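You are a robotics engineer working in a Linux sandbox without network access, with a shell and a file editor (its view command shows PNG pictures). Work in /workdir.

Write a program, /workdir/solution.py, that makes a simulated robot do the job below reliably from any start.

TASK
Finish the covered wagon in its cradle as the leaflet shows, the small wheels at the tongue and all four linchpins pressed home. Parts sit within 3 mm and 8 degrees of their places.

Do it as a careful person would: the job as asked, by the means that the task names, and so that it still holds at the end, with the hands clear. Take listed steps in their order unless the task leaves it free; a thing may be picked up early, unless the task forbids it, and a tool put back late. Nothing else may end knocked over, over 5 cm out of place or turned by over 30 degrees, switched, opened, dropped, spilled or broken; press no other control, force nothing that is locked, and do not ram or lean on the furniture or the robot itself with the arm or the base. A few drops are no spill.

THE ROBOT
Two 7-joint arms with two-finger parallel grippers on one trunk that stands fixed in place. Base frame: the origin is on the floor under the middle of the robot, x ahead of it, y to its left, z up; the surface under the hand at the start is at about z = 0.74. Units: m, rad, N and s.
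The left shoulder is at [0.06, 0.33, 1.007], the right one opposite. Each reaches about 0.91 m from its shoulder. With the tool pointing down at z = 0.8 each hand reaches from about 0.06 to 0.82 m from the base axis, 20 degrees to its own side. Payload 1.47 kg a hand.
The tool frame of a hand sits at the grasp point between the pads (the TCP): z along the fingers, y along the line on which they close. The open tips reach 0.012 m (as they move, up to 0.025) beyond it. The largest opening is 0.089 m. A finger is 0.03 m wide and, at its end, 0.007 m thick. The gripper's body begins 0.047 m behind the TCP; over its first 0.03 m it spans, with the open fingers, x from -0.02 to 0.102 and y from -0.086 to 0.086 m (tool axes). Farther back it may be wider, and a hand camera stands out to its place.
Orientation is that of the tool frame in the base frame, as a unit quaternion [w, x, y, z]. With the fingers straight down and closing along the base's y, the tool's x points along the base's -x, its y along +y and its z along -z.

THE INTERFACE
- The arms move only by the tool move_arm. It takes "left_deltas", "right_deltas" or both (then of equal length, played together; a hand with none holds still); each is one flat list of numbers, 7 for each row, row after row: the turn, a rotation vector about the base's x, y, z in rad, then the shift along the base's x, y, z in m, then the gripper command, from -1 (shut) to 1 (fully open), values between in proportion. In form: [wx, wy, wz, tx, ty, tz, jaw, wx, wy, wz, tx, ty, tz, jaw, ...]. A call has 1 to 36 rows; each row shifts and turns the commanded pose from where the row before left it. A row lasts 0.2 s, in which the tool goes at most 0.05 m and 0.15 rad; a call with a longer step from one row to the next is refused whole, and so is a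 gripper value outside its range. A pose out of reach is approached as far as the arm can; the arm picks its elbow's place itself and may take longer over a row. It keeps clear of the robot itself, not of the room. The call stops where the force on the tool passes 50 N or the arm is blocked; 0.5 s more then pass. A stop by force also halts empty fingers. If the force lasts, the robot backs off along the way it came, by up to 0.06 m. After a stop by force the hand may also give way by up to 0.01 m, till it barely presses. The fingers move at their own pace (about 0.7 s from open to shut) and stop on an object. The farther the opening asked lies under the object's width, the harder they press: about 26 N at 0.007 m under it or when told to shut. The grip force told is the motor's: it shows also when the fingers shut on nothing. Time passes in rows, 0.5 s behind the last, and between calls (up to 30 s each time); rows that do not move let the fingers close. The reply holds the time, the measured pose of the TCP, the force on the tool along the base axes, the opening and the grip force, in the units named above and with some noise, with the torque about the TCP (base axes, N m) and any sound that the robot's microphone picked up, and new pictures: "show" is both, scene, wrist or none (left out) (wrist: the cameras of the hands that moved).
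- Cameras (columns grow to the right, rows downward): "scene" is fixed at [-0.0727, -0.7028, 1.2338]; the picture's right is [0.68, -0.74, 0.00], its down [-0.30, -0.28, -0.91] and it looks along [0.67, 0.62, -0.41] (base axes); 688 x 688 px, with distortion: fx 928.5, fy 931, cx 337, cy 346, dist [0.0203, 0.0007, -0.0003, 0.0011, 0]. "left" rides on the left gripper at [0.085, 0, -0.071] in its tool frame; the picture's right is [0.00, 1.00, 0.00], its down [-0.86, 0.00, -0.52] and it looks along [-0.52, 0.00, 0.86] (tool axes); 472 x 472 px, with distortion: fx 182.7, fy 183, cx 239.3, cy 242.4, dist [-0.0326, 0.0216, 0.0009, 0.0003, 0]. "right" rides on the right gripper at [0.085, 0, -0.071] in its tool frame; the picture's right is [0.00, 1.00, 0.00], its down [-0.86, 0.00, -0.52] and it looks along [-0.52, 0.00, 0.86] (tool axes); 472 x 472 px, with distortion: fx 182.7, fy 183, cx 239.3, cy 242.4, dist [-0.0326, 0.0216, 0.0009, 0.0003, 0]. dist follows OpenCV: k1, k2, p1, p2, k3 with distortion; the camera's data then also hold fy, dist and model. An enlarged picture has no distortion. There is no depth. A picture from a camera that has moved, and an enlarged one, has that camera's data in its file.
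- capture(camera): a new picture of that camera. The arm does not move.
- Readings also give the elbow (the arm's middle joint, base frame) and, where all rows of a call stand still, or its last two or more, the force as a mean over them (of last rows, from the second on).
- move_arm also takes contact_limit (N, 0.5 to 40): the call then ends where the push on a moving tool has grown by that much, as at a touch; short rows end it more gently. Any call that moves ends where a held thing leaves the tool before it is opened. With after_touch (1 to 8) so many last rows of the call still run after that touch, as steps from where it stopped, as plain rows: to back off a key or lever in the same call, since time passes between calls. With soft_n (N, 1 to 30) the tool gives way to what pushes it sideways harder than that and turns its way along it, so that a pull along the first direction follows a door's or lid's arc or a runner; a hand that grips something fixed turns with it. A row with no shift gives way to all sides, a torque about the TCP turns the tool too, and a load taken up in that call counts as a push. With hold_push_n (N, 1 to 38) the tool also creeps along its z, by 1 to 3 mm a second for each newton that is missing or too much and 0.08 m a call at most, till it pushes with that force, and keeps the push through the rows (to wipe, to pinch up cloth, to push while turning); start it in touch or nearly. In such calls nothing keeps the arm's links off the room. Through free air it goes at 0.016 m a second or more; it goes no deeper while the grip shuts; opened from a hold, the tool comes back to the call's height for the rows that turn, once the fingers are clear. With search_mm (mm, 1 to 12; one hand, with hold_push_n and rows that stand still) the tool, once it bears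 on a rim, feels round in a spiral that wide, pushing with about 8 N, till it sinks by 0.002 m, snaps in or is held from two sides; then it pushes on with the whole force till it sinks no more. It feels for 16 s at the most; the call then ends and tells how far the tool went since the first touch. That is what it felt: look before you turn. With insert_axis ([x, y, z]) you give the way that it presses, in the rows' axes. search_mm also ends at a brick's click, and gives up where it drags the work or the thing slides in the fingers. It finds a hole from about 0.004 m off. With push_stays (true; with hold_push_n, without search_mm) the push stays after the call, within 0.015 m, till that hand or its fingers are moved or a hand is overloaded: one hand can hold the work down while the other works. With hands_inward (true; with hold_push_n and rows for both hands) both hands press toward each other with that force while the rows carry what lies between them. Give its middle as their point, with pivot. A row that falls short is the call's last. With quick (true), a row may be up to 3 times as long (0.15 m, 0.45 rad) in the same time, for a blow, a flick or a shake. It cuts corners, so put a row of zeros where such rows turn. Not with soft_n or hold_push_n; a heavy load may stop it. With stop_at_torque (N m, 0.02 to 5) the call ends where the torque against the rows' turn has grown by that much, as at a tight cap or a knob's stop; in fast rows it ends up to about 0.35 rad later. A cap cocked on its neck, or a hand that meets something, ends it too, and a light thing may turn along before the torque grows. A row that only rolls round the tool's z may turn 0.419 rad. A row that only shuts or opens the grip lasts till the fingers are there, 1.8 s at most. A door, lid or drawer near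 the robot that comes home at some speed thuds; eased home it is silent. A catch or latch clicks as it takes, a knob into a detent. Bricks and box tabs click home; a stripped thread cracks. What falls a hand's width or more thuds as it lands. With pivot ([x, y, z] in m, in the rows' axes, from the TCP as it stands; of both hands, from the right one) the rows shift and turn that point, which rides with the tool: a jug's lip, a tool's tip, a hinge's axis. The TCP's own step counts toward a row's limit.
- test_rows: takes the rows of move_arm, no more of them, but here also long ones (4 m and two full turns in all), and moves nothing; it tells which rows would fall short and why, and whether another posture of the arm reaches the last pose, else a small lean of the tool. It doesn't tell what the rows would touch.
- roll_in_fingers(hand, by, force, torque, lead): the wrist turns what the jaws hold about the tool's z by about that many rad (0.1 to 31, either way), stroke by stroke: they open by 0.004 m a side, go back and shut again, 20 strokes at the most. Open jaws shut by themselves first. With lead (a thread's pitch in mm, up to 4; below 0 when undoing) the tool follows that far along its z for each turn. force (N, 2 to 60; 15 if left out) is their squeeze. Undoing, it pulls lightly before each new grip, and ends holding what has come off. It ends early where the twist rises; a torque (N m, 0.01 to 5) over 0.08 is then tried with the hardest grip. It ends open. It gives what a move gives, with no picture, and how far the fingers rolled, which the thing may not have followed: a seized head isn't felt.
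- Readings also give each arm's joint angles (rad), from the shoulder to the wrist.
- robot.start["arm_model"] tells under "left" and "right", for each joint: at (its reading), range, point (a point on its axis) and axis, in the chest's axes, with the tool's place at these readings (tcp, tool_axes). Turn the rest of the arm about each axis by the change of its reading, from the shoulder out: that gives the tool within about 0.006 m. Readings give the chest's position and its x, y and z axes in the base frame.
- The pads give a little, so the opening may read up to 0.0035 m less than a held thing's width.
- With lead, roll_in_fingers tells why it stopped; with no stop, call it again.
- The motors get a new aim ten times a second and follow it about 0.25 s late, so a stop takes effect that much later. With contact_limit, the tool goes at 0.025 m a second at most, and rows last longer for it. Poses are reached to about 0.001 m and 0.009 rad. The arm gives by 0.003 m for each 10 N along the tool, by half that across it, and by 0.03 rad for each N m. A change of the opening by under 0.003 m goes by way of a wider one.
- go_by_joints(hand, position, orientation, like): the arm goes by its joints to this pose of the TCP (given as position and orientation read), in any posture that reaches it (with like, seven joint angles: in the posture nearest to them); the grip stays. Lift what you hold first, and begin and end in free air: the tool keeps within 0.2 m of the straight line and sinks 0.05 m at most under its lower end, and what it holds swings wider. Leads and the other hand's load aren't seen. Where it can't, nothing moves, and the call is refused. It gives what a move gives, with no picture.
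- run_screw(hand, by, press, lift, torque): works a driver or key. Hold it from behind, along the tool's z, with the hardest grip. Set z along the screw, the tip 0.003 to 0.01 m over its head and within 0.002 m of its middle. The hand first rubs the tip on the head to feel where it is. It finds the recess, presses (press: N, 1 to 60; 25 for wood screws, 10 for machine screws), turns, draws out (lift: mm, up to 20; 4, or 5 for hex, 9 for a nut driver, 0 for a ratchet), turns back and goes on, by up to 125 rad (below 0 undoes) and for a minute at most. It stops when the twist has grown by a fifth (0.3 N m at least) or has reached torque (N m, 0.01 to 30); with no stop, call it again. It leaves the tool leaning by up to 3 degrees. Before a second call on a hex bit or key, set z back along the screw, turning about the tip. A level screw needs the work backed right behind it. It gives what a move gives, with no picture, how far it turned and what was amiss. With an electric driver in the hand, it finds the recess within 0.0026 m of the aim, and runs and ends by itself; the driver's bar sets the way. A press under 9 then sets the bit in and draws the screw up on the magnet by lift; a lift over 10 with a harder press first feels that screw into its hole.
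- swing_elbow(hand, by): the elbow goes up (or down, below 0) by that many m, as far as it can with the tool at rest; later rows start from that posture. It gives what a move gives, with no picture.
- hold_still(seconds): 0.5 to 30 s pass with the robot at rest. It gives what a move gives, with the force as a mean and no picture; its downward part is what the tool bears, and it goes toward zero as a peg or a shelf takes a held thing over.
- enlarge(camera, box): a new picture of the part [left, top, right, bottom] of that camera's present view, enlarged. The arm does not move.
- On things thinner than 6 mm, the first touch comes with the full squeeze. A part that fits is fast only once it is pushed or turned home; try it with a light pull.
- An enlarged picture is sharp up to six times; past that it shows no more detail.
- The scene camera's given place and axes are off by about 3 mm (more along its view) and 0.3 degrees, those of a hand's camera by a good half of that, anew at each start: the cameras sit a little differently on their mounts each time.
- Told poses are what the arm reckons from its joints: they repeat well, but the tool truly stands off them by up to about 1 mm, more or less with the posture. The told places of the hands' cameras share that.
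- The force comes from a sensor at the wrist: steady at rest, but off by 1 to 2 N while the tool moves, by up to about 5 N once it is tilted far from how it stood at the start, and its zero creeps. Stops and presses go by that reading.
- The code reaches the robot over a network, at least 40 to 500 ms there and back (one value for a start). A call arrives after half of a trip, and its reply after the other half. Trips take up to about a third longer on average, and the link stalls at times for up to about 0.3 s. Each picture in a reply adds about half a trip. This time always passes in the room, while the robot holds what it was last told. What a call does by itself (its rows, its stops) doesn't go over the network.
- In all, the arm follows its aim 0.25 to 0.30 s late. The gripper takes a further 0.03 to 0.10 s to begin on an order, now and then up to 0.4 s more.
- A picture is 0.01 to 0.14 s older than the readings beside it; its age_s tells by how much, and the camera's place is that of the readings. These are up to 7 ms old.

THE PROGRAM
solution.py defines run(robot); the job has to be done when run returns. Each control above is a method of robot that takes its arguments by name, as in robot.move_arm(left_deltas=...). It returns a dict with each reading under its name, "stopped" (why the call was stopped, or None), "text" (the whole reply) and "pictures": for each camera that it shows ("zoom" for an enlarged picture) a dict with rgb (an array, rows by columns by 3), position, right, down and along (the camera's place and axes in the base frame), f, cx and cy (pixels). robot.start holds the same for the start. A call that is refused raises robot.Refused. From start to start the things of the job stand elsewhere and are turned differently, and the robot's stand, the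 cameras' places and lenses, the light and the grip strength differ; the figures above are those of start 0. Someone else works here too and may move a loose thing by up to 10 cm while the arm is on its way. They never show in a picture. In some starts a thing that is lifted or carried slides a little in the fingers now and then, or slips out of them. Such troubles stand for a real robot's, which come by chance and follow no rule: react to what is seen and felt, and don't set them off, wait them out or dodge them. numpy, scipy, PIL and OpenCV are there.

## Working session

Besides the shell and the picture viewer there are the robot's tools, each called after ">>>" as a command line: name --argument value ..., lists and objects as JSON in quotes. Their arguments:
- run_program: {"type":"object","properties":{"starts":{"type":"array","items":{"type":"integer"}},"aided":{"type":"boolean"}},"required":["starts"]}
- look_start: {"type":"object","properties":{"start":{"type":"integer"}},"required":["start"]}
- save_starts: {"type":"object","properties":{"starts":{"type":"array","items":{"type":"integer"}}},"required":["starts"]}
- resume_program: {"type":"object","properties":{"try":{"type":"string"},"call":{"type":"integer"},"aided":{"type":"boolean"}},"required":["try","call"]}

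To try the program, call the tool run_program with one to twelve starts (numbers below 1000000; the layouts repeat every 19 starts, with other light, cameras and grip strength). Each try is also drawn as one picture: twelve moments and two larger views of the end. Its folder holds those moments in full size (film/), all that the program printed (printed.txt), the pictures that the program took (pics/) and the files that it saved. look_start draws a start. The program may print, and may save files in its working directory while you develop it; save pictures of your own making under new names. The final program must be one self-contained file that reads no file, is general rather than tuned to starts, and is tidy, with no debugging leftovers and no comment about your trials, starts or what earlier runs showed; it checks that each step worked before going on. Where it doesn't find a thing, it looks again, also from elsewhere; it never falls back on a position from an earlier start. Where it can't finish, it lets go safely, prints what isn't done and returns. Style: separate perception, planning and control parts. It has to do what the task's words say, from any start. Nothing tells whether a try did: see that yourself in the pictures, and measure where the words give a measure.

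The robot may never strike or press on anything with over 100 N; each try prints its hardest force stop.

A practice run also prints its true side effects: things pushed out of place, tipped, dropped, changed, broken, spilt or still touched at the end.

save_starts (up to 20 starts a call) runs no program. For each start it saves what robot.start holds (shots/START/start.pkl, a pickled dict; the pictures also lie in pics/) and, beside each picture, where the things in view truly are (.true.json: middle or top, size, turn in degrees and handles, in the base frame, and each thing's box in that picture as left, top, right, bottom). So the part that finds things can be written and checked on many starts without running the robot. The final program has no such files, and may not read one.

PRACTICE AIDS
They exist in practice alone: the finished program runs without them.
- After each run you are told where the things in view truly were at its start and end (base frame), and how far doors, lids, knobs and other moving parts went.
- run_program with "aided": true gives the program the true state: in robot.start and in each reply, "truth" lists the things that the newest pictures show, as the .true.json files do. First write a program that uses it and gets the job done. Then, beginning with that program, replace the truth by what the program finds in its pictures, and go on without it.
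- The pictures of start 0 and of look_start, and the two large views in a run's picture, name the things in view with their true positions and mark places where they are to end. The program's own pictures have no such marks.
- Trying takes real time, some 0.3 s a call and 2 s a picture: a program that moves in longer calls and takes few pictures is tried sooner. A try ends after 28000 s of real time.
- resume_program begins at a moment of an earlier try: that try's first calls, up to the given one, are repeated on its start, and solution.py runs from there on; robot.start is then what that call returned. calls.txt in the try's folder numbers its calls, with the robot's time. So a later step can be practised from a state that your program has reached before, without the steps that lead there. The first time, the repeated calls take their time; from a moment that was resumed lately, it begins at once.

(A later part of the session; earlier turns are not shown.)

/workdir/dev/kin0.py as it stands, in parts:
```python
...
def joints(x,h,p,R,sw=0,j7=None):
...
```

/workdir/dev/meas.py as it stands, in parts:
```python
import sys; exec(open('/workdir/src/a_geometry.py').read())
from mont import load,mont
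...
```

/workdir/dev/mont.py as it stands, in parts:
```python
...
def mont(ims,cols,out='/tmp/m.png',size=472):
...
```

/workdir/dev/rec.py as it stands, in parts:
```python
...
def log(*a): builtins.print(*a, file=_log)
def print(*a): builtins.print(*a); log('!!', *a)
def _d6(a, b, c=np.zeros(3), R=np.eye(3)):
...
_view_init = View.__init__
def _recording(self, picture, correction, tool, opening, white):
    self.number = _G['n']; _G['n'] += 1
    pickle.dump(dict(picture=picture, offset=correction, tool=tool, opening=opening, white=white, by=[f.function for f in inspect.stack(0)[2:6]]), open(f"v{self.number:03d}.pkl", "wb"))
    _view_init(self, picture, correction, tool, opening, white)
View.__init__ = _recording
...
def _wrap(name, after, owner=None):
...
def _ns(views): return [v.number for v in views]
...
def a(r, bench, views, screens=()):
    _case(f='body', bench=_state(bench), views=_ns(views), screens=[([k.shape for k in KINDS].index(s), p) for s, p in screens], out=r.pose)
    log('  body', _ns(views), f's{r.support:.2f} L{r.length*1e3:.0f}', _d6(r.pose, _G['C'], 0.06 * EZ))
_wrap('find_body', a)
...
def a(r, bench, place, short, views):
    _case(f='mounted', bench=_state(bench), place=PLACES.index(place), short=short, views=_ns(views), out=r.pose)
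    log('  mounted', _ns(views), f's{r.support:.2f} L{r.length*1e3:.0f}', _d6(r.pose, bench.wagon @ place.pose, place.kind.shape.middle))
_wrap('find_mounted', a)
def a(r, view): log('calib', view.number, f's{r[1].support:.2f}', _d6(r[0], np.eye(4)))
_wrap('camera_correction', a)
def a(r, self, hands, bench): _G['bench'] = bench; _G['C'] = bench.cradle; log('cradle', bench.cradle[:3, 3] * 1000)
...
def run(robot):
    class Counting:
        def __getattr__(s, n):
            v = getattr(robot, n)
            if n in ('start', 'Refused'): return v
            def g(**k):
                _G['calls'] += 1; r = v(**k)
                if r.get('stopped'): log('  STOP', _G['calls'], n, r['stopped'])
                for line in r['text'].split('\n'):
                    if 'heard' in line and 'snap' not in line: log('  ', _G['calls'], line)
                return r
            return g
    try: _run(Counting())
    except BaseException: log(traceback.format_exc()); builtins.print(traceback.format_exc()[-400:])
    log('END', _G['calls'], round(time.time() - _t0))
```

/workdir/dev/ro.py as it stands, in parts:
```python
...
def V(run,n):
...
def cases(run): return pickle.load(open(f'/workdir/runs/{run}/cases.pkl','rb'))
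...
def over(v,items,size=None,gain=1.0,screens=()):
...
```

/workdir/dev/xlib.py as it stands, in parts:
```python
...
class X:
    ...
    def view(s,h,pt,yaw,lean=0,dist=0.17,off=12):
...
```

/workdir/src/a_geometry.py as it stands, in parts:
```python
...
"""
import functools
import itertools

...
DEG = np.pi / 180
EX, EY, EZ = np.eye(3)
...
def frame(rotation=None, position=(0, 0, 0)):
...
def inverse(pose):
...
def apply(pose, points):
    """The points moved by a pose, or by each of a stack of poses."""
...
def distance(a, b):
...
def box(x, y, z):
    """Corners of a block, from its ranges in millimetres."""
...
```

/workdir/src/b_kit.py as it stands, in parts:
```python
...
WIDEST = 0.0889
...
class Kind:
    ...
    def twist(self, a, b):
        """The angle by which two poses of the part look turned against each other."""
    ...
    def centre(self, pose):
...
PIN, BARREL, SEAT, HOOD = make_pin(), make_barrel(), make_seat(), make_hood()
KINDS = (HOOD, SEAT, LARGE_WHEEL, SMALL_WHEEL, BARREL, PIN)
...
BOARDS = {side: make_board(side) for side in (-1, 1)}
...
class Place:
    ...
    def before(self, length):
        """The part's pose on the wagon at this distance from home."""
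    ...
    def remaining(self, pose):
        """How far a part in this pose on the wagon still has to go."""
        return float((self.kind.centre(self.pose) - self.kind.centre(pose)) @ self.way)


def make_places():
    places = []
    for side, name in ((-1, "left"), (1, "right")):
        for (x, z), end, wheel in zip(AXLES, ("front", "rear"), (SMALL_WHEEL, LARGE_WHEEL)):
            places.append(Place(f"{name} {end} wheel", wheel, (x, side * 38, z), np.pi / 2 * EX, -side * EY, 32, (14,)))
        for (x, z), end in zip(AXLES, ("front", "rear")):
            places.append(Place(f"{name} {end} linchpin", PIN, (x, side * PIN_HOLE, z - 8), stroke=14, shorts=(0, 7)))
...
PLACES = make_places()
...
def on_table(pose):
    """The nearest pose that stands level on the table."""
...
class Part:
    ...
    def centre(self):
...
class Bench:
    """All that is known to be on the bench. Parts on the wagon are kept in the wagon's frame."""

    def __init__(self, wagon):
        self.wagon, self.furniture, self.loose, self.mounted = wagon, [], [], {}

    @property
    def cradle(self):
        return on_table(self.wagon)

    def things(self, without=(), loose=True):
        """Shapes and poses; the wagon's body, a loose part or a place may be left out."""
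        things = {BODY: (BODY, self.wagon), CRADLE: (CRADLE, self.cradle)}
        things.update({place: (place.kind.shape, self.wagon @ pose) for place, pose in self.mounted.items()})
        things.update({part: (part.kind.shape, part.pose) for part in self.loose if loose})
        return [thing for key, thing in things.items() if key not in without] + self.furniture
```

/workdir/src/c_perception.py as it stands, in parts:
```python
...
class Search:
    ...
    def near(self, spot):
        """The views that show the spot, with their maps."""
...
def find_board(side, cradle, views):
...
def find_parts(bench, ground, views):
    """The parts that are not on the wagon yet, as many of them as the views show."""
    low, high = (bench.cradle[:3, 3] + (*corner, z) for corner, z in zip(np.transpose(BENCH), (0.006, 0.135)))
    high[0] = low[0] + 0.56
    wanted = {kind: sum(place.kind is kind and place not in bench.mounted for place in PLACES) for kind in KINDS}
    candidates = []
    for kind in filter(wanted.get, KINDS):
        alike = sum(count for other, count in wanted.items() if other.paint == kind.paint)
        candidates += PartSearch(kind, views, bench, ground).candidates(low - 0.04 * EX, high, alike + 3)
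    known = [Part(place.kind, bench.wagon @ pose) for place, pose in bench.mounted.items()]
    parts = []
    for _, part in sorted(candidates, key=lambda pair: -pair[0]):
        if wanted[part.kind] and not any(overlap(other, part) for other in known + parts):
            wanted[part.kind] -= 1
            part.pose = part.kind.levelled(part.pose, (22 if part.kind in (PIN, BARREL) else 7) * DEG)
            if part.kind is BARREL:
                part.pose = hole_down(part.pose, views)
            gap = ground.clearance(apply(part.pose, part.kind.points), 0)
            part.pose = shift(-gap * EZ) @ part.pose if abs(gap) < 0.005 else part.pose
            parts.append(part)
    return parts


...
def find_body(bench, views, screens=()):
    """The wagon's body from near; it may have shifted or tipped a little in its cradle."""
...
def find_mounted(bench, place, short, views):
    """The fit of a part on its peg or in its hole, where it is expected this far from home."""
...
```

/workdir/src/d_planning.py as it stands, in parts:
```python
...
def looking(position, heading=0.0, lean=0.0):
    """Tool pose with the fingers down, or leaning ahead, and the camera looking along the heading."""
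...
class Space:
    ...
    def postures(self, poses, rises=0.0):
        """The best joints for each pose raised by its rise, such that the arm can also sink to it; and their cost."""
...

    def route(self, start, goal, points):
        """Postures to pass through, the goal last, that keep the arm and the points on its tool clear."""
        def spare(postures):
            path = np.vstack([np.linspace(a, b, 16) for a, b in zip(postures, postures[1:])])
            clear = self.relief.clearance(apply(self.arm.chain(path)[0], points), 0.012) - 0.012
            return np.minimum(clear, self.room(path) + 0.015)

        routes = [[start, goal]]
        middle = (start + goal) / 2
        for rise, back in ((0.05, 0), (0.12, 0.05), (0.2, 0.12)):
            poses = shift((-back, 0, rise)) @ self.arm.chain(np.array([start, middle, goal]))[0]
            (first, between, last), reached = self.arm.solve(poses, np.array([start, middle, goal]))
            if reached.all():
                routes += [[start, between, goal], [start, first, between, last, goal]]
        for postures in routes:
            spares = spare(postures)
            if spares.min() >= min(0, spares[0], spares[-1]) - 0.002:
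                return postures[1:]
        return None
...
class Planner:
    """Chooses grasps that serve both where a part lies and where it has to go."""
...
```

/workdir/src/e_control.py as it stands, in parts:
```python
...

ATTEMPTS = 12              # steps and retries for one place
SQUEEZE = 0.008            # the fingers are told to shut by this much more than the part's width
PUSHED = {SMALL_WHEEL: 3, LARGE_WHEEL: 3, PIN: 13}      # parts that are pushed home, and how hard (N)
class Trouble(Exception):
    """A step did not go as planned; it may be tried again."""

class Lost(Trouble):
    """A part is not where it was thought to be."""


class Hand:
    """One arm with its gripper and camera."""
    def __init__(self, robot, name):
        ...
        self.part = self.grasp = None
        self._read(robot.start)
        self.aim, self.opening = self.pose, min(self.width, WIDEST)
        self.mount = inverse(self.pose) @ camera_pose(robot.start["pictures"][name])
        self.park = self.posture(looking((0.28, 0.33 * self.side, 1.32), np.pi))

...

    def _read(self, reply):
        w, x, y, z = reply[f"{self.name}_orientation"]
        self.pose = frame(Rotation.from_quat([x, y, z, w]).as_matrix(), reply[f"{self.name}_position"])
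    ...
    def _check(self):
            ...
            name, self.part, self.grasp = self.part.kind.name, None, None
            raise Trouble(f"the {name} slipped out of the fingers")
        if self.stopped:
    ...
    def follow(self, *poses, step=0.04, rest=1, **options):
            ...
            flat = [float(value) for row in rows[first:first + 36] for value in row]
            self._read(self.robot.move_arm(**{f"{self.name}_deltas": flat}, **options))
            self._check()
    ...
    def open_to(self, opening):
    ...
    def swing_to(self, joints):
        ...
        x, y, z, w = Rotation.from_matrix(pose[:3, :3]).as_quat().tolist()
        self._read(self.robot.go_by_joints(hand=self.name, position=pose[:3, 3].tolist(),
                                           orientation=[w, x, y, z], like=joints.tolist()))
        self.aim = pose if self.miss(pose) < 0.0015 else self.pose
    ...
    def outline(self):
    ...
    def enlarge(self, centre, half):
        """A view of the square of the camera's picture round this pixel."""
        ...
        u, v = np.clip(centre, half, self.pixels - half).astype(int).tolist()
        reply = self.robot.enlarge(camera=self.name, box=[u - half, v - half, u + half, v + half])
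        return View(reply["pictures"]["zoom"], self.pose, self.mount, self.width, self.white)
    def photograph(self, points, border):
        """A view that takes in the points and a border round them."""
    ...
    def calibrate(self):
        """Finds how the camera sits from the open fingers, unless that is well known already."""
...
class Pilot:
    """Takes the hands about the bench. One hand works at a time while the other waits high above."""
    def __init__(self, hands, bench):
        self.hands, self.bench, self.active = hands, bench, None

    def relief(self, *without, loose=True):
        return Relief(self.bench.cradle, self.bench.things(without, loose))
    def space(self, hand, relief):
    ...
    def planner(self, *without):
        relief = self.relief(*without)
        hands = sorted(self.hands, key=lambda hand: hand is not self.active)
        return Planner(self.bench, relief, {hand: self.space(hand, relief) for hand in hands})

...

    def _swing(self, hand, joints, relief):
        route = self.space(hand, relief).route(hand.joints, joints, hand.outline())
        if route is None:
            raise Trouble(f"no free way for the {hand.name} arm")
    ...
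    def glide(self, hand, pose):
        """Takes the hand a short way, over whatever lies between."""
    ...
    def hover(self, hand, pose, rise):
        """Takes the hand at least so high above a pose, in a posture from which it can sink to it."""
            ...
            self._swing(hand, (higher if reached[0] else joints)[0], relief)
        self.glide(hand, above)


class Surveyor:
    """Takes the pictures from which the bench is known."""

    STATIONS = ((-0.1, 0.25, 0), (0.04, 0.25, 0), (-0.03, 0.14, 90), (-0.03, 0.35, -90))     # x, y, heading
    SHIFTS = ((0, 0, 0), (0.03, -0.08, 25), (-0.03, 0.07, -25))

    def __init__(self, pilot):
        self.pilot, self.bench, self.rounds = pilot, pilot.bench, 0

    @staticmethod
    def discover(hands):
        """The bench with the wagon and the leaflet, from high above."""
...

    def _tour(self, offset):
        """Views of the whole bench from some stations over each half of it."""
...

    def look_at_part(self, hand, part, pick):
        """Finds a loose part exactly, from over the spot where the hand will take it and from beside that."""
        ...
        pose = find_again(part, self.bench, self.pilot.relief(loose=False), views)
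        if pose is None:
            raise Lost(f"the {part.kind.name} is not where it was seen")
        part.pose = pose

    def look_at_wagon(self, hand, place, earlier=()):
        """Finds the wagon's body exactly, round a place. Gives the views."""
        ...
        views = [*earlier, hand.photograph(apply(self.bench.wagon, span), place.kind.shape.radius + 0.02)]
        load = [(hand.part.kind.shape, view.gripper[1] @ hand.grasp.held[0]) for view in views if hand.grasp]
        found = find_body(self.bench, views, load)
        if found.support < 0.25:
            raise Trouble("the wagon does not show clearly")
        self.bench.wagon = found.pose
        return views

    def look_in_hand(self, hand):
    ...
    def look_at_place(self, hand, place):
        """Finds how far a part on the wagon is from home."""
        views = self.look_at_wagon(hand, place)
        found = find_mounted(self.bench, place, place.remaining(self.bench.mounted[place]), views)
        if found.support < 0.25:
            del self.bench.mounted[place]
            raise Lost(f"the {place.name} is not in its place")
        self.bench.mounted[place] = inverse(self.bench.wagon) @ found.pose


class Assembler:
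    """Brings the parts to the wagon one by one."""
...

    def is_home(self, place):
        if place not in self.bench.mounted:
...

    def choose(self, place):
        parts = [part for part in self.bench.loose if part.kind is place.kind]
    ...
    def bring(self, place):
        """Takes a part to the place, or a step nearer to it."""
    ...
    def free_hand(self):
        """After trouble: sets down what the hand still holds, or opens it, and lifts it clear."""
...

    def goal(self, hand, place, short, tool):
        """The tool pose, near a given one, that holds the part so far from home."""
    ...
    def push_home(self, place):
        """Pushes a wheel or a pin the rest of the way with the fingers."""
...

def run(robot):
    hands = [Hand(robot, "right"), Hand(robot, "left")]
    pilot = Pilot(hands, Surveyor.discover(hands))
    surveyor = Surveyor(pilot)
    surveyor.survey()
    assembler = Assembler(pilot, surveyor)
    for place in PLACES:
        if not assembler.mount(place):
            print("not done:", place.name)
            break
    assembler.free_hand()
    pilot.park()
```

```bash
cd /workdir; python3 - <<'EOF'
p='src/e_control.py'; s=open(p).read()
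def rep(a,b,n=1):
    global s
    assert s.count(a)>=1,a
    s=s.replace(a,b)
rep('''class Lost(Trouble):
    """A part is not where it was thought to be."""


''','')
s=s.replace('raise Lost(','raise Trouble(')
rep('''        self._read(robot.start)
''','''        self._note(robot.start)
''')
rep('looking((0.28, 0.33 * self.side, 1.32), np.pi)','looking((0.32, 0.33 * self.side, 1.32), np.pi)')
rep('''    def _read(self, reply):
''','''    def _ask(self, control, **arguments):
        try:
            return getattr(self.robot, control)(**arguments)
        except self.robot.Refused as refusal:
            raise Trouble(f"the robot refused: {refusal}") from None

    def _note(self, reply):
''')
rep('''self._read(self.robot.move_arm(**{f"{self.name}_deltas": flat}, **options))''','''self._note(self._ask("move_arm", **{f"{self.name}_deltas": flat}, **options))''')
rep('''        self._read(self.robot.go_by_joints(hand=self.name, position=pose[:3, 3].tolist(),
                                           orientation=[w, x, y, z], like=joints.tolist()))''','''        self._note(self._ask("go_by_joints", hand=self.name, position=pose[:3, 3].tolist(),
                             orientation=[w, x, y, z], like=joints.tolist()))''')
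rep('''self.robot.enlarge(camera=self.name,''','''self._ask("enlarge", camera=self.name,''')
rep('''    def _swing(self, hand, joints, relief):
        route = self.space(hand, relief).route(hand.joints, joints, hand.outline())
''','''    def _swing(self, hand, joints, relief):
        route = self.space(hand, relief).route(hand.joints, joints, hand.outline(), hand.park)
''')
rep('''        self.glide(hand, above)

''','''        self.glide(hand, above)

    def visit(self, hands, poses):
        """Takes the first of the empty hands that can get there to the first pose it can reach. Gives that hand."""
        for hand in hands:
            reachable = np.isfinite(self.space(hand, self.relief()).postures(np.array(poses))[1])
            if reachable.any():
                self.hover(hand, poses[reachable.argmax()], 0)
                hand.open_to(WIDEST)
                hand.calibrate()
                return hand
        return None

''')
rep('''        self.hands, self.bench, self.active = hands, bench, None

''','''        self._hands, self.bench, self.active = hands, bench, None

    @property
    def hands(self):
        """Both hands, the working one first."""
        return sorted(self._hands, key=lambda hand: hand is not self.active)

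''')
rep('''        hands = sorted(self.hands, key=lambda hand: hand is not self.active)
        return Planner(self.bench, relief, {hand: self.space(hand, relief) for hand in hands})''','''        return Planner(self.bench, relief, {hand: self.space(hand, relief) for hand in self.hands})''')
a=s.index('    def _tour(self, offset):'); b=s.index('    def look_at_part(')
s=s[:a]+'''    def _tour(self):
        """Views of the whole bench from some stations over each half of it, which differ from round to round."""
        views = []
        self.rounds += 1
        for hand in self.pilot.hands:
            for x, y, heading in np.add(self.STATIONS, self.SHIFTS[self.rounds % len(self.SHIFTS)]):
                spot = apply(self.bench.cradle, (x, y * hand.side, 0.24))
                poses = [looking(spot - 0.25 * lean * EX, heading * DEG * hand.side) for lean in (0, 0.15, 0.3)]
                if self.pilot.visit([hand], poses):
                    views += [hand.enlarge(np.multiply((u, 0.32), hand.pixels), 0.265 * hand.pixels)
                              for u in (0.3, 0.715)]
        return views

    def survey(self):
        """Finds the loose parts anew; while some are missing it looks again from elsewhere."""
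        bench, views = self.bench, []
        for _ in self.SHIFTS:
            views += self._tour()
            for side, board in BOARDS.items():
                if all(shape is not board for shape, _ in bench.furniture):
                    found = find_board(side, bench.cradle, views)
                    bench.furniture += [(board, on_table(found.pose))] if found.support > 0.3 else []
            bench.take_stock(find_parts(bench, self.pilot.relief(loose=False), views))
            if len(bench.loose) + len(bench.mounted) == len(PLACES):
                break

    def inspect(self):
        """Finds the body and all parts on it anew, from its four corners."""
        bench, views = self.bench, []
        span = apply(bench.wagon, box((-75, 95), (-60, 60), (45, 110)))
        for side, x in ((-1, -0.06), (-1, 0.06), (1, 0.06), (1, -0.06)):
            spot = apply(bench.cradle, (x, side * 0.04, 0.18))
            poses = [looking(spot - 0.25 * lean * EX, -side * 90 * DEG) for lean in (0, 0.15, 0.3)]
            hand = self.pilot.visit(self.pilot.hands, poses)
            views += [hand.photograph(span, 0)] if hand else []
        self._find_body(views)
        for place in list(bench.mounted):
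            self._find_mounted(place, views)

    def _find_body(self, views, load=()):
        found = find_body(self.bench, views, load)
        if found.support < 0.25:
            raise Trouble("the wagon does not show clearly")
        self.bench.wagon = found.pose

    def _find_mounted(self, place, views):
        found = find_mounted(self.bench, place, place.remaining(self.bench.mounted[place]), views)
        if found.support < 0.25:
            del self.bench.mounted[place]
        else:
            self.bench.mounted[place] = inverse(self.bench.wagon) @ found.pose

'''+s[b:]
rep("self.pilot, self.bench, self.rounds = pilot, pilot.bench, 0","self.pilot, self.bench, self.rounds = pilot, pilot.bench, -1")
rep('''        if pose is None:
            raise Trouble(f"the {part.kind.name} is not where it was seen")''','''        if pose is None:
            self.bench.phantoms.append(part)
            raise Trouble(f"the {part.kind.name} is not where it was seen")''')
rep('''        load = [(hand.part.kind.shape, view.gripper[1] @ hand.grasp.held[0]) for view in views if hand.grasp]
        found = find_body(self.bench, views, load)
        if found.support < 0.25:
            raise Trouble("the wagon does not show clearly")
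        self.bench.wagon = found.pose
        return views
''','''        self._find_body(views, [(place.kind.shape, view.gripper[1] @ hand.grasp.held[0]) for view in views if hand.grasp])
        return views
''')
rep('''        views = self.look_at_wagon(hand, place)
        found = find_mounted(self.bench, place, place.remaining(self.bench.mounted[place]), views)
        if found.support < 0.25:
            del self.bench.mounted[place]
            raise Trouble(f"the {place.name} is not in its place")
        self.bench.mounted[place] = inverse(self.bench.wagon) @ found.pose
''','''        self._find_mounted(place, self.look_at_wagon(hand, place))
        if place not in self.bench.mounted:
            raise Trouble(f"the {place.name} is not in its place")
''')
a=s.index('    def is_home(self, place):'); b=s.index('    def choose(')
s=s[:a]+'''    def unfinished(self):
        """The places whose parts are not home, in the leaflet's order."""
        mounted = self.bench.mounted
        return [place for place in PLACES if place not in mounted or place.remaining(mounted[place]) > HOME
                or (place.kind is PIN and place not in self.pressed)]

    def assemble(self):
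        """Works on the first unfinished place until an inspection finds none, or one has used up its attempts."""
        attempts, doubt = collections.Counter(), True
        while max(attempts.values(), default=0) < ATTEMPTS:
            place = next(iter(self.unfinished()), None)
            attempts[place] += 1
            try:
                self.free_hand()
                if (doubt and self.bench.mounted) or place is None:
                    self.surveyor.inspect()
                    if not self.unfinished():
                        return
                if doubt or place is None:
                    self.surveyor.survey()
                elif place in self.bench.mounted and place.kind in PUSHED:
                    self.push_home(place)
                else:
                    self.bring(place)
                doubt = False
            except Trouble as trouble:
                print(f"{place.name if place else 'inspection'}: {trouble}")
                doubt = True

'''+s[b:]
rep('''ATTEMPTS = 12              # steps and retries for one place
''','''ATTEMPTS = 16              # steps and retries for one place
HOME = 0.002               # a part that is seen this near to its place is home
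''')
a=s.index('def run(robot):')
s=s[:a]+'''def run(robot):
    hands = [Hand(robot, "right"), Hand(robot, "left")]
    try:
        pilot = Pilot(hands, Surveyor.discover(hands))
    except Trouble as trouble:
        print(f"Nothing is done: {trouble}")
        return
    assembler = Assembler(pilot, Surveyor(pilot))
    assembler.assemble()
    assembler.leave()
    if assembler.unfinished():
        print("Not done:", ", ".join(place.name for place in assembler.unfinished()))
'''
rep('''    def goal(self, hand, place, short, tool):''','''    def leave(self):
        """Empties the hand and takes it away."""
        for step in (self.free_hand, self.pilot.park):
            try:
                step()
            except Trouble as trouble:
                print(f"Leaving: {trouble}")

    def goal(self, hand, place, short, tool):''')
open(p,'w').write(s)

p='src/a_geometry.py'; s=open(p).read()
rep("import functools\n","import collections\nimport functools\n")
open(p,'w').write(s)

p='src/b_kit.py'; s=open(p).read()
rep('''    """All that is known to be on the bench. Parts on the wagon are kept in the wagon's frame."""

    def __init__(self, wagon):
        self.wagon, self.furniture, self.loose, self.mounted = wagon, [], [], {}
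''','''    """All that is known to be on the bench.

    Parts on the wagon are kept in the wagon's frame. Phantoms were seen from afar but not from near.
    """

    def __init__(self, wagon):
        self.wagon, self.furniture, self.loose, self.mounted, self.phantoms = wagon, [], [], {}, []

    def take_stock(self, parts):
        """Notes newly found parts: as mounted if they stand on a free place, else as loose."""
        self.loose = list(parts)
        for part, place in itertools.product(parts, PLACES):
            pose = inverse(self.wagon) @ part.pose
            if part in self.loose and place not in self.mounted and place.bears(part.kind, pose):
                self.loose.remove(part)
                self.mounted[place] = place.before(max(0, place.remaining(pose)))
''')
rep('''        return float((self.kind.centre(self.pose) - self.kind.centre(pose)) @ self.way)
''','''        return float((self.kind.centre(self.pose) - self.kind.centre(pose)) @ self.way)

    def bears(self, kind, pose):
        """Whether a part in this pose on the wagon has started onto this place."""
        if kind is not self.kind:
            return False
        astray = distance(kind.centre(pose), kind.centre(self.before(self.remaining(pose))))
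        return astray < 0.004 and abs(self.remaining(pose)) < self.stroke - 0.003 and kind.twist(pose, self.pose) < 0.3
''')
open(p,'w').write(s)

p='src/c_perception.py'; s=open(p).read()
rep('''    for _, part in sorted(candidates, key=lambda pair: -pair[0]):
''','''    doubts = {part: sum(other.kind is part.kind and distance(other.centre, part.centre) < 0.012
                        for other in bench.phantoms) for _, part in candidates}
    for _, part in sorted(candidates, key=lambda pair: 0.15 * doubts[pair[1]] - pair[0]):
''')
open(p,'w').write(s)

p='src/d_planning.py'; s=open(p).read()
rep('''    def route(self, start, goal, points):
        """Postures to pass through, the goal last, that keep the arm and the points on its tool clear."""''','''    def route(self, start, goal, points, retreat):
        """Postures to pass through, the goal last, that keep the arm and the points on its tool clear.

        The retreat is a posture high above the bench that may serve as one of them.
        """''')
rep('''routes += [[start, between, goal], [start, first, between, last, goal]]''','''routes += [[start, between, goal], [start, first, between, last, goal],
                           [start, first, retreat, last, goal]]
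        routes.append([start, retreat, goal])''')
open(p,'w').write(s)

p='dev/rec.py'; s=open(p).read()
rep("def _recording(self, picture, correction, tool, opening, white):","def _recording(self, picture, tool, mount, opening, white):")
rep("offset=correction","mount=mount")
rep("_view_init(self, picture, correction, tool, opening, white)","_view_init(self, picture, tool, mount, opening, white)")
rep('''def a(r, view): log('calib', view.number, f's{r[1].support:.2f}', _d6(r[0], np.eye(4)))
_wrap('camera_correction', a)''','''def a(r, view): log('calib', view.number, f's{r[1]:.2f}', _d6(inverse(view.camera) @ view.gripper[1] @ r[0], np.eye(4)))
_wrap('camera_mount', a)''')
rep('''_G['calls'] += 1; r = v(**k)
''','''_G['calls'] += 1; t = time.time(); r = v(**k); T = _G.setdefault('T', {}).setdefault(n, [0, 0, 0]); T[0] += 1; T[1] += time.time() - t
                if 'time_s' in r: T[2] += r['time_s'] - _G.get('sim', 0); _G['sim'] = r['time_s']
                elif not _G.get('told'): _G['told'] = 1; log(n, list(r))
''')
rep('''log('END', _G['calls'], round(time.time() - _t0))''','''log('END', _G['calls'], round(time.time() - _t0), 'cpu', round(time.process_time()), {k: np.round(v).tolist() for k, v in _G['T'].items()})''')
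rep('''log('  mounted', _ns(views),''','''log('  mounted', place.name, _ns(views),''')
rep('''log('  body', _ns(views), f's{r.support:.2f} L{r.length*1e3:.0f}', _d6(r.pose, _G['C'], 0.06 * EZ))''','''log('  body', _ns(views), f's{r.support:.2f} L{r.length*1e3:.0f}', _d6(r.pose, _G['C'], 0.06 * EZ), f"#{_G['calls']}")''')
open(p,'w').write(s)
EOF
grep -n "_read" src/e_control.py; dev/build.sh dev/rec.py
```

```text
(no output)
```

>>> run_program --starts '[5]'

```text
start 5: the program ran to its end; ended at 1510 s after 1053 calls; force stops 0; side effects: none; picture: runs/011_start5/film.png
truly, at the start (base frame, m): small wagon wheel middle [0.382, 0.09, 0.772], turned 2.0 degrees; large wagon wheel middle [0.472, 0.09, 0.777], turned 179.0 degrees; water barrel middle [0.595, 0.294, 0.754], turned -102.0 degrees; wagon seat middle [0.272, -0.052, 0.758], turned -145.0 degrees; small wagon wheel middle [0.393, -0.28, 0.772], turned -12.0 degrees; large wagon wheel middle [0.48, -0.302, 0.777], turned 165.0 degrees; water barrel middle [0.357, -0.315, 0.763], turned 179.0 degrees; wagon hood middle [0.52, -0.474, 0.776], turned 42.0 degrees; linchpin middle [0.324, 0.219, 0.753], turned -111.0 degrees; linchpin middle [0.417, 0.224, 0.762], turned 90.0 degrees; linchpin middle [0.406, -0.312, 0.762], turned 19.0 degrees; linchpin middle [0.521, -0.349, 0.762], turned 11.0 degrees; seat and wheel board middle [0.43, 0.16, 0.753], turned -90.0 degrees; wagon body middle [0.439, -0.085, 0.803], turned -90.0 degrees; wagon cradle middle [0.45, -0.085, 0.781], turned -90.0 degrees; hood and wheel board middle [0.422, -0.359, 0.753], turned -104.0 degrees
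truly, at the end (base frame, m): small wagon wheel middle [0.401, -0.124, 0.784], turned 0.0 degrees; large wagon wheel middle [0.495, -0.125, 0.789], turned -180.0 degrees; water barrel middle [0.577, 0.292, 0.754], turned -21.0 degrees; wagon seat middle [0.272, -0.052, 0.758], turned -145.0 degrees; small wagon wheel middle [0.4, -0.046, 0.784], turned 0.0 degrees; large wagon wheel middle [0.495, -0.047, 0.789], turned 180.0 degrees; water barrel middle [0.533, -0.099, 0.822], turned -179.0 degrees; wagon hood middle [0.52, -0.474, 0.776], turned 42.0 degrees; linchpin middle [0.495, -0.139, 0.796], turned 113.0 degrees; linchpin middle [0.4, -0.032, 0.791], turned 90.0 degrees; linchpin middle [0.496, -0.032, 0.795], turned 64.0 degrees; linchpin middle [0.4, -0.139, 0.791], turned -33.0 degrees
truly, parts that move: mitre lock knob turns from 0 (shut) to 120 (open) degrees: -0 at the start, -0 to -0 on the way, -0 at the end; mitre gauge head turns from 0 (shut) to 60 (open) degrees: -0 at the start, -0 to -0 on the way, -0 at the end
right barrel: the barrel does not sit in the fingers as it should
right barrel: the barrel does not sit in the fingers as it should
right barrel: the barrel does not sit in the fingers as it should
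right barrel: the barrel sits badly in the fingers
right barrel: the barrel does not sit in the fingers as it should
right barrel: the barrel does not sit in the fingers as it should
right barrel: the barrel does not sit in the fingers as it should
right barrel: the barrel does not sit in the fingers as it should
Not done: right barrel, seat, hood
```

```bash
cd /workdir; cut -c1-330 runs/011_start5/log.txt | awk '/left front linchpin \[/{f=1} f' | head -120; tail -1 runs/011_start5/log.txt
```

```text
left front linchpin [call 175, 340s] right c3.0 short0 lean0 cant-0 cam-60 held [-12.0   0.0  28.1] at [  71.5 -264.4   22.5]
  again [34, 35] m0.85 [-0.2  0.8  0.1][ 0.0 -0.0 -0.2] low9.1 tw0
  held 36 s0.52 L66 [-0.1 -0.1  0.1][ 1.1 -0.3  0.0]
  body [37] s0.58 L265 [-0.3  1.7  0.2][ 0.2 -0.4  0.2] #193
  held 38 s0.51 L66 [ 0.0  0.0 -0.0][-0.0  0.2  0.0]
  body [37, 39] s0.51 L486 [-0.2  1.3  0.8][ 0.4 -0.4  0.2] #197
 16.1:0.1/0.3 15.2:-0.2/0.5 14.2:-0.2/0.1 13.0:-0.3/0.2 11.9:0.0/0.4 11.2:-0.0/0.4 10.7:1.2/2.4 9.1:1.2/1.2 6.4:1.4/0.5 5.2:2.4/0.5 3.5:3.7/0.7 2.8:5.1/1.0 1.8:6.6/1.5 -1.2:5.2/1.1SNAP True lean-1 cant1 cam-105 off [ 0.6  1.3 -1.2]
  body [40] s0.59 L324 [0.5 1.5 0.6][-0.3 -0.4 -0.1] #217
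  mounted left front linchpin [40] s0.80 L50 [ 0.1 -0.0  0.5][0.9 0.4 0.1]
left rear linchpin [call 217, 417s] right c3.1 short0 lean0 cant0 cam45 held [-12.0   0.0  28.1] at [-126.3  303.8   13.5]
  again [41, 42] m0.59 [-1.0 -0.6 -0.6][ 0.0 -0.0  0.4] low-0.6 tw0
  held 43 s0.47 L66 [-0.0 -0.1 -0.0][0.6 0.3 0.0]
  body [44] s0.68 L264 [0.3 1.6 0.5][0.4 0.2 0.3] #234
  held 45 s0.51 L66 [ 0.0 -0.0 -0.1][0.0 0.3 0.0]
  body [44, 46] s0.54 L466 [0.2 1.6 0.5][0.3 0.2 0.3] #238
 16.1:0.1/0.1 15.0:0.4/0.0 14.0:0.2/0.2 13.2:0.1/0.6 12.1:0.2/0.4 11.1:-0.0/0.1 10.2:0.9/0.4 8.6:1.9/1.2 6.4:1.6/0.0 4.8:2.2/0.1 3.2:4.3/0.9 2.4:5.9/0.8 -0.1:5.2/0.6 -1.9:5.2/0.7SNAP True lean-1 cant1 cam-90 off [ 0.2  0.7 -1.9]
  body [47] s0.70 L304 [0.4 1.4 0.1][0.0 0.2 0.2] #258
  mounted left rear linchpin [47] s0.86 L49 [-0.0 -0.1  0.5][0.5 0.3 0.0]
right front wheel [call 258, 489s] right c0.6 short14 lean0 cant0 cam76 held [-4.0  0.0 16.8] at [ -57.0 -195.6   31.5]
  again [48, 49] m0.75 [0.1 0.5 1.2][-0.0  0.0 -0.7] low10.3 tw1
  held 50 s0.40 L387 [ 0.9  0.0 -0.5][-0.0  0.0 -0.5]
  body [51] s0.66 L255 [0.8 1.1 0.0][ 0.2 -0.2  0.0] #277
  held 52 s0.38 L388 [ 0.2 -0.0 -0.2][-0.1  0.8 -0.1]
  body [51, 53] s0.58 L275 [0.8 1.5 0.3][ 0.2 -0.2  0.1] #281
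 19.9:0.1/0.2 19.0:0.1/0.1 17.7:1.0/0.6 16.8:0.9/1.1 16.3:0.8/1.1 14.9:0.4/1.3 13.5:0.3/0.3 11.2:0.2/0.5 9.2:0.2/0.3 7.0:0.2/0.0 4.7:0.3/0.4 3.1:0.1/0.2 0.9:0.2/0.3 -0.1:-0.1/0.3 True lean-1 cant0 cam89 off [-0.8 -0.1  0.8]
  body [54] s0.71 L465 [ 0.7  0.9 -0.2][-0.3 -0.3  0.4] #305
  mounted right front wheel [54] s0.40 L278 [-0.1 14.2  0.3][-0.2  0.1  0.3]
 15.4:-0.0/0.1 12.5:-0.2/0.2 8.9:-0.4/0.2 6.2:-0.2/0.2 3.2:-0.1/0.2 2.4:0.3/0.4 0.9:0.2/0.3 -0.1:0.0/0.4 -1.2:0.5/0.4 -1.3:0.6/0.5 -1.4:3.1/1.2  body [55] s0.71 L562 [0.5 0.8 0.5][-0.2 -0.5  0.3] #327
  mounted right front wheel [55] s0.34 L129 [-0.2 -0.2 -0.1][-1.4 -0.0  0.0]
right rear wheel [call 327, 607s] right c0.2 short14 lean0 cant0 cam-104 held [ 4.0  0.0 15.3] at [  29.6 -216.9   36.2]
  again [56, 57] m0.77 [-0.2  0.3  1.9][-0.0  0.0  0.4] low10.7 tw0
  held 58 s0.44 L446 [ 0.5 -0.0 -0.0][ 0.0 -0.1 -0.0]
  body [59] s0.56 L729 [ 0.6  1.0 -0.7][ 0.0 -0.1  0.5] #345
  held 60 s0.32 L446 [ 0.0 -0.0 -0.1][ 0.1  0.2 -0.1]
  body [59, 61] s0.56 L1291 [ 0.8  0.8 -0.4][-0.1 -0.1  0.5] #349
 20.1:-0.1/0.2 19.2:-0.0/0.4 17.8:-0.0/0.5 17.0:0.1/0.4 17.0:0.1/0.3 16.0:2.0/0.6 15.3:2.6/1.2 False lean-15 cant15 cam-90 off [ 1.0 15.3  0.6]
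 19.6:-0.1/0.1 18.6:-0.2/0.4 18.6:-0.3/0.2 16.7:-0.3/0.1 16.4:1.4/0.5 16.3:2.9/0.0 False lean-15 cant15 cam-90 off [-1.3 16.3  0.2]
 20.0:-0.4/0.4 19.1:-0.4/0.3 18.6:-0.2/0.4 17.7:-0.2/0.4 16.3:-0.3/0.5 15.5:-0.2/0.3 14.0:-0.1/0.3 12.0:-0.4/0.2 10.1:-0.5/0.4 7.9:-0.1/0.3 5.7:0.0/0.1 4.5:-0.0/0.2 2.1:-0.3/0.3 0.1:-0.2/0.4 True lean-15 cant15 cam-90 off [0.5 0.1 0.0]
  body [62] s0.54 L556 [ 1.0  0.7 -0.2][ 0.2 -0.0 -0.3] #397
  mounted right rear wheel [62] s0.53 L299 [-0.0 15.3  0.2][-0.0  0.0  0.7]
 15.8:0.0/0.4 13.7:-0.4/0.2 10.7:-0.1/0.1 7.3:-0.2/0.4 4.4:-0.3/0.8 3.7:-0.2/0.4 2.4:-0.3/0.3 1.4:0.0/0.2 0.1:0.3/0.1 -0.7:0.3/0.1 -1.2:2.6/0.5 -1.2:2.5/0.6 -1.4:4.5/1.7  body [63] s0.67 L707 [ 0.1  0.8 -0.6][ 0.2 -0.1 -0.5] #418
  mounted right rear wheel [63] s0.48 L245 [0.1 0.4 0.0][-0.3 -0.1  1.5]
right front linchpin [call 418, 773s] right c3.0 short0 lean7 cant0 cam90 held [-13.0   0.0  28.1] at [-31.8 310.4  22.5]
  again [64, 65] m0.75 [-1.2 -1.8 -0.2][-0.0  0.0  0.1] low8.8 tw0
  held 66 s0.47 L62 [-0.2 -0.0 -0.1][ 0.5 -0.1  0.1]
  body [67] s0.58 L204 [ 0.2  0.2 -0.3][ 0.2  0.1 -0.7] #436
  held 68 s0.47 L62 [-0.0 -0.0  0.0][0.1 0.2 0.0]
  body [67, 69] s0.54 L320 [0.0 0.2 0.0][-0.1  0.4 -0.8] #440
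 15.7:0.2/0.2 14.7:0.1/0.6 13.8:0.1/0.4 12.8:0.1/0.1 11.7:0.2/0.3 10.9:-0.2/0.3 9.4:0.8/0.1 8.0:2.5/1.0 5.3:1.6/0.2 4.5:2.6/0.5 3.4:4.7/1.4 2.1:5.5/1.7 -0.2:5.0/0.6SNAP True lean7 cant0 cam89 off [ 0.2 -0.5 -0.3]
  body [70] s0.62 L210 [0.4 0.3 0.3][ 0.0 -0.2 -0.6] #459
  mounted right front linchpin [70] s0.85 L48 [0.1 0.1 1.1][-0.3  0.9 -0.1]
right rear linchpin [call 459, 851s] right c3.2 short0 lean-7 cant-0 cam44 held [-11.0   0.0  28.1] at [ -43.7 -225.6   22.5]
  again [71, 72] m0.81 [-0.9 -0.3  0.7][ 0.0 -0.0 -0.4] low9.7 tw0
  held 73 s0.47 L69 [0.0 0.0 0.3][-0.1 -0.2  0.0]
  body [74] s0.64 L298 [ 0.6  0.2 -0.8][ 1.1  0.1 -0.6] #477
  held 75 s0.53 L69 [-0.1  0.0  0.1][ 0.1  0.1 -0.0]
  body [74, 76] s0.58 L496 [ 0.5  0.6 -0.3][ 0.9 -0.1 -0.5] #481
 15.7:-0.1/0.1 15.0:0.1/0.2 14.1:-0.0/0.4 12.8:-0.0/0.3 12.0:-0.0/0.3 11.0:0.4/0.5 9.4:1.6/0.6 7.6:2.3/0.7 5.1:1.6/0.3 4.6:3.6/1.2 3.2:5.5/1.1 2.0:6.2/1.5 -0.3:5.1/0.3 -2.2:5.9/0.7SNAP True lean-7 cant0 cam89 off [-0.0  0.2 -2.2]
  body [77] s0.61 L320 [ 1.1 -0.2  0.4][-0.0 -0.1  0.3] #501
  mounted right rear linchpin [77] s0.84 L47 [ 0.1  0.0 -0.4][-0.3  0.7  0.0]
left barrel [call 501, 944s] right c0.8 short0 lean-15 cant-0 cam-1 held [ 5.0  0.0 15.8] at [ -93.4 -229.0   23.0]
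  again [78, 79] m0.46 [-0.4  0.1  0.5][-0.0  0.0 -0.7] low9.5 tw1
  held 80 s0.31 L233 [ 0.3  0.0 -0.4][-0.3 -0.6  0.1]
  body [81] s0.61 L753 [0.5 0.3 0.5][-0.1  0.1  0.1] #518
  held 82 s0.38 L233 [-2.0  0.1  1.6][ 0.7  1.4 -0.0]
  body [81, 83] s0.52 L1220 [0.3 0.5 0.0][-0.0  0.2  0.1] #522
 10.2:-0.0/0.4 9.1:0.1/0.1 8.0:-0.1/0.4 7.6:1.3/0.8 6.7:1.1/1.1 5.8:1.4/0.8 4.1:-0.1/1.6 2.2:0.4/0.7 0.1:-0.0/0.4 True lean-16 cant0 cam0 off [-1.0  0.0  0.1]
  body [84] s0.65 L863 [0.4 0.6 0.2][0.1 0.1 0.1] #537
  mounted left barrel [84] s0.38 L239 [0.1 0.3 0.0][-0.1  0.0  0.0]
right barrel [call 537, 1019s] left c0.8 short0 lean0 cant0 cam-60 held [ 0.0  0.0 15.9] at [144.2 378.5  14.0]
  again [85, 86] m0.61 [0.4 0.7 0.1][ 0.0 -0.0  1.7] low0.1 tw2
  held 87 s0.19 L241 [-0.4  0.1 -0.0][-0.1  1.4 -0.1]
!! right barrel: the barrel does not sit in the fingers as it should
  body [88, 89, 90, 91] s0.47 L6096 [ 0.9  0.1 -0.0][-0.0 -0.0 -0.0] #573
  mounted left front wheel [88, 89, 90, 91] s0.40 L626 [ 0.1 -1.1 -0.3][0.0 0.4 0.3]
  mounted left rear wheel [88, 89, 90, 91] s0.49 L749 [-0.1 -1.7 -0.5][-0.2  0.1  0.2]
  mounted left front linchpin [88, 89, 90, 91] s0.43 L136 [0.1 0.1 0.7][-0.6  0.1 -0.1]
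  mounted left rear linchpin [88, 89, 90, 91] s0.49 L121 [0.1 0.2 0.4][-0.7 -0.2  0.0]
  mounted right front wheel [88, 89, 90, 91] s0.36 L642 [ 0.0  1.6 -0.2][0.3 0.1 0.6]
  mounted right rear wheel [88, 89, 90, 91] s0.46 L759 [-0.0  0.7 -0.4][ 0.5  0.2 -0.4]
  mounted right front linchpin [88, 89, 90, 91] s0.46 L128 [-0.0 -0.2  0.7][ 0.8  0.2 -0.0]
  mounted right rear linchpin [88, 89, 90, 91] s0.52 L129 [ 0.2 -0.2 -0.4][ 0.4 -0.0  0.1]
  mounted left barrel [88, 89, 90, 91] s0.41 L1011 [ 0.3  0.3 -0.0][ 0.1 -0.0  0.1]
PARTS 92 107 ho[  69 -388   36]t8 se[-178   33   18]t0 ba[144 380  14]t0
right barrel [call 605, 1154s] left c0.8 short0 lean0 cant-0 cam-59 held [ 0.0  0.0 15.9] at [144.0 380.0  14.0]
  again [108, 109] m0.60 [-0.5  0.3  0.3][-0.0  0.0  2.0] low0.3 tw2
  held 110 s0.17 L240 [-1.4  0.0 -2.2][0.1 0.8 0.1]
!! right barrel: the barrel does not sit in the fingers as it should
  body [111, 112, 113, 114] s0.47 L6150 [ 0.8  0.2 -0.1][-0.0 -0.0  0.0] #638
  mounted left front wheel [111, 112, 113, 114] s0.42 L629 [ 0.2 -1.0 -0.4][0.0 0.0 0.2]
  mounted left rear wheel [111, 112, 113, 114] s0.51 L752 [-0.1 -1.8 -0.4][-0.1 -0.0 -0.0]
  mounted left front linchpin [111, 112, 113, 114] s0.45 L136 [0.0 0.2 0.5][-0.8  0.0 -0.1]
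  mounted left rear linchpin [111, 112, 113, 114] s0.49 L122 [0.1 0.2 0.4][-0.7  0.1  0.0]
  mounted right front wheel [111, 112, 113, 114] s0.37 L637 [ 0.1  1.4 -0.3][ 0.1 -0.1  0.3]
  mounted right rear wheel [111, 112, 113, 114] s0.44 L758 [-0.2  0.5 -0.5][ 0.4 -0.4 -0.3]
  mounted right front linchpin [111, 112, 113, 114] s0.49 L128 [-0.0 -0.2  0.7][ 0.8 -0.3  0.1]
  mounted right rear linchpin [111, 112, 113, 114] s0.54 L126 [ 0.0 -0.3 -0.8][0.8 0.6 0.0]
  mounted left barrel [111, 112, 113, 114] s0.40 L1008 [ 0.3  0.2 -0.2][-0.2 -0.1 -0.5]
PARTS 115 130 ho[  70 -388   36]t8 se[-178   33   18]t0 ba[144 381  14]t0
right barrel [call 669, 1267s] left c0.8 short0 lean0 cant0 cam120 held [ 0.0  0.0 15.9] at [143.8 380.6  14.0]
  again [131, 132] m0.53 [ 0.5 -0.3  0.3][ 0.0  0.0 -0.7] low0.3 tw1
  held 133 s0.18 L241 [-0.3 -0.0  0.1][ 0.4  0.1 -0.1]
!! right barrel: the barrel does not sit in the fingers as it should
  body [134, 135, 136, 137] s0.45 L6126 [ 1.1  0.2 -0.0][ 0.1 -0.0  0.0] #702
  mounted left front wheel [134, 135, 136, 137] s0.39 L626 [ 0.1 -1.2 -0.1][-0.1  0.1  0.6]
  mounted left rear wheel [134, 135, 136, 137] s0.45 L750 [-0.1 -1.7 -0.5][-0.2 -0.1  0.2]
  mounted left front linchpin [134, 135, 136, 137] s0.44 L136 [-0.0  0.1  0.8][-0.4 -0.4 -0.1]
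  mounted left rear linchpin [134, 135, 136, 137] s0.47 L122 [0.1 0.2 0.2][-0.9 -0.2 -0.0]
  mounted right front wheel [134, 135, 136, 137] s0.37 L636 [ 0.1  1.5 -0.2][0.3 0.1 0.6]
  mounted right rear wheel [134, 135, 136, 137] s0.38 L759 [-0.0  0.6 -0.3][ 0.4 -0.1  0.3]
  mounted right front linchpin [134, 135, 136, 137] s0.45 L128 [-0.0 -0.2  0.5][ 1.2 -0.1 -0.1]
  mounted right rear linchpin [134, 135, 136, 137] s0.51 L127 [ 0.1 -0.3 -0.5][0.6 0.5 0.1]
  mounted left barrel [134, 135, 136, 137] s0.36 L1009 [ 0.2  0.1 -0.0][-0.1 -0.1  0.0]
PARTS 138 151 se[-178   33   18]t0 ho[  69 -388   36]t7 ba[144 380  14]t0
right barrel [call 730, 1382s] left c0.8 short0 lean0 cant-0 cam90 held [ 0.0  0.0 15.9] at [144.4 379.8  14.0]
  again [152, 153] m0.52 [0.3 0.3 0.3][ 0.0 -0.0 -0.7] low0.3 tw1
  held 154 s0.29 L235 [-0.2  0.1 -5.7][-0.1  1.8  0.2]
  body [155] s0.56 L796 [ 1.3  1.3 -0.9][-0.0 -0.5 -0.4] #750
!! right barrel: the barrel sits badly in the fingers
  body [156, 157, 158, 159] s0.46 L6146 [ 1.0  0.3 -0.1][-0.0 -0.1  0.0] #767
END 1053 2091 cpu 198 {'go_by_joints': [162.0, 614.0, 661.0], 'move_arm': [625.0, 1045.0, 849.0], 'enlarge': [266.0, 236.0, 0.0]}
```

```bash
cd /workdir/dev; cat > t1.py <<'EOF'
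from ro import *
run='011_start5'; ims=[]
for c in cases(run):
    if c['f']=='held' and c['views'][0] in (80,82,87,110,133,154):
        v=V(run,c['views'][0]); T=v.gripper[1]; k=KINDS[c['kind']]
        ims.append(over(v,[(k.shape,T@c['held'],(0,255,0)),(k.shape,c['out'],(255,0,0))],600,2.2))
mont(ims,3,size=600)
EOF
python3 t1.py
```

```text
(no output)
```

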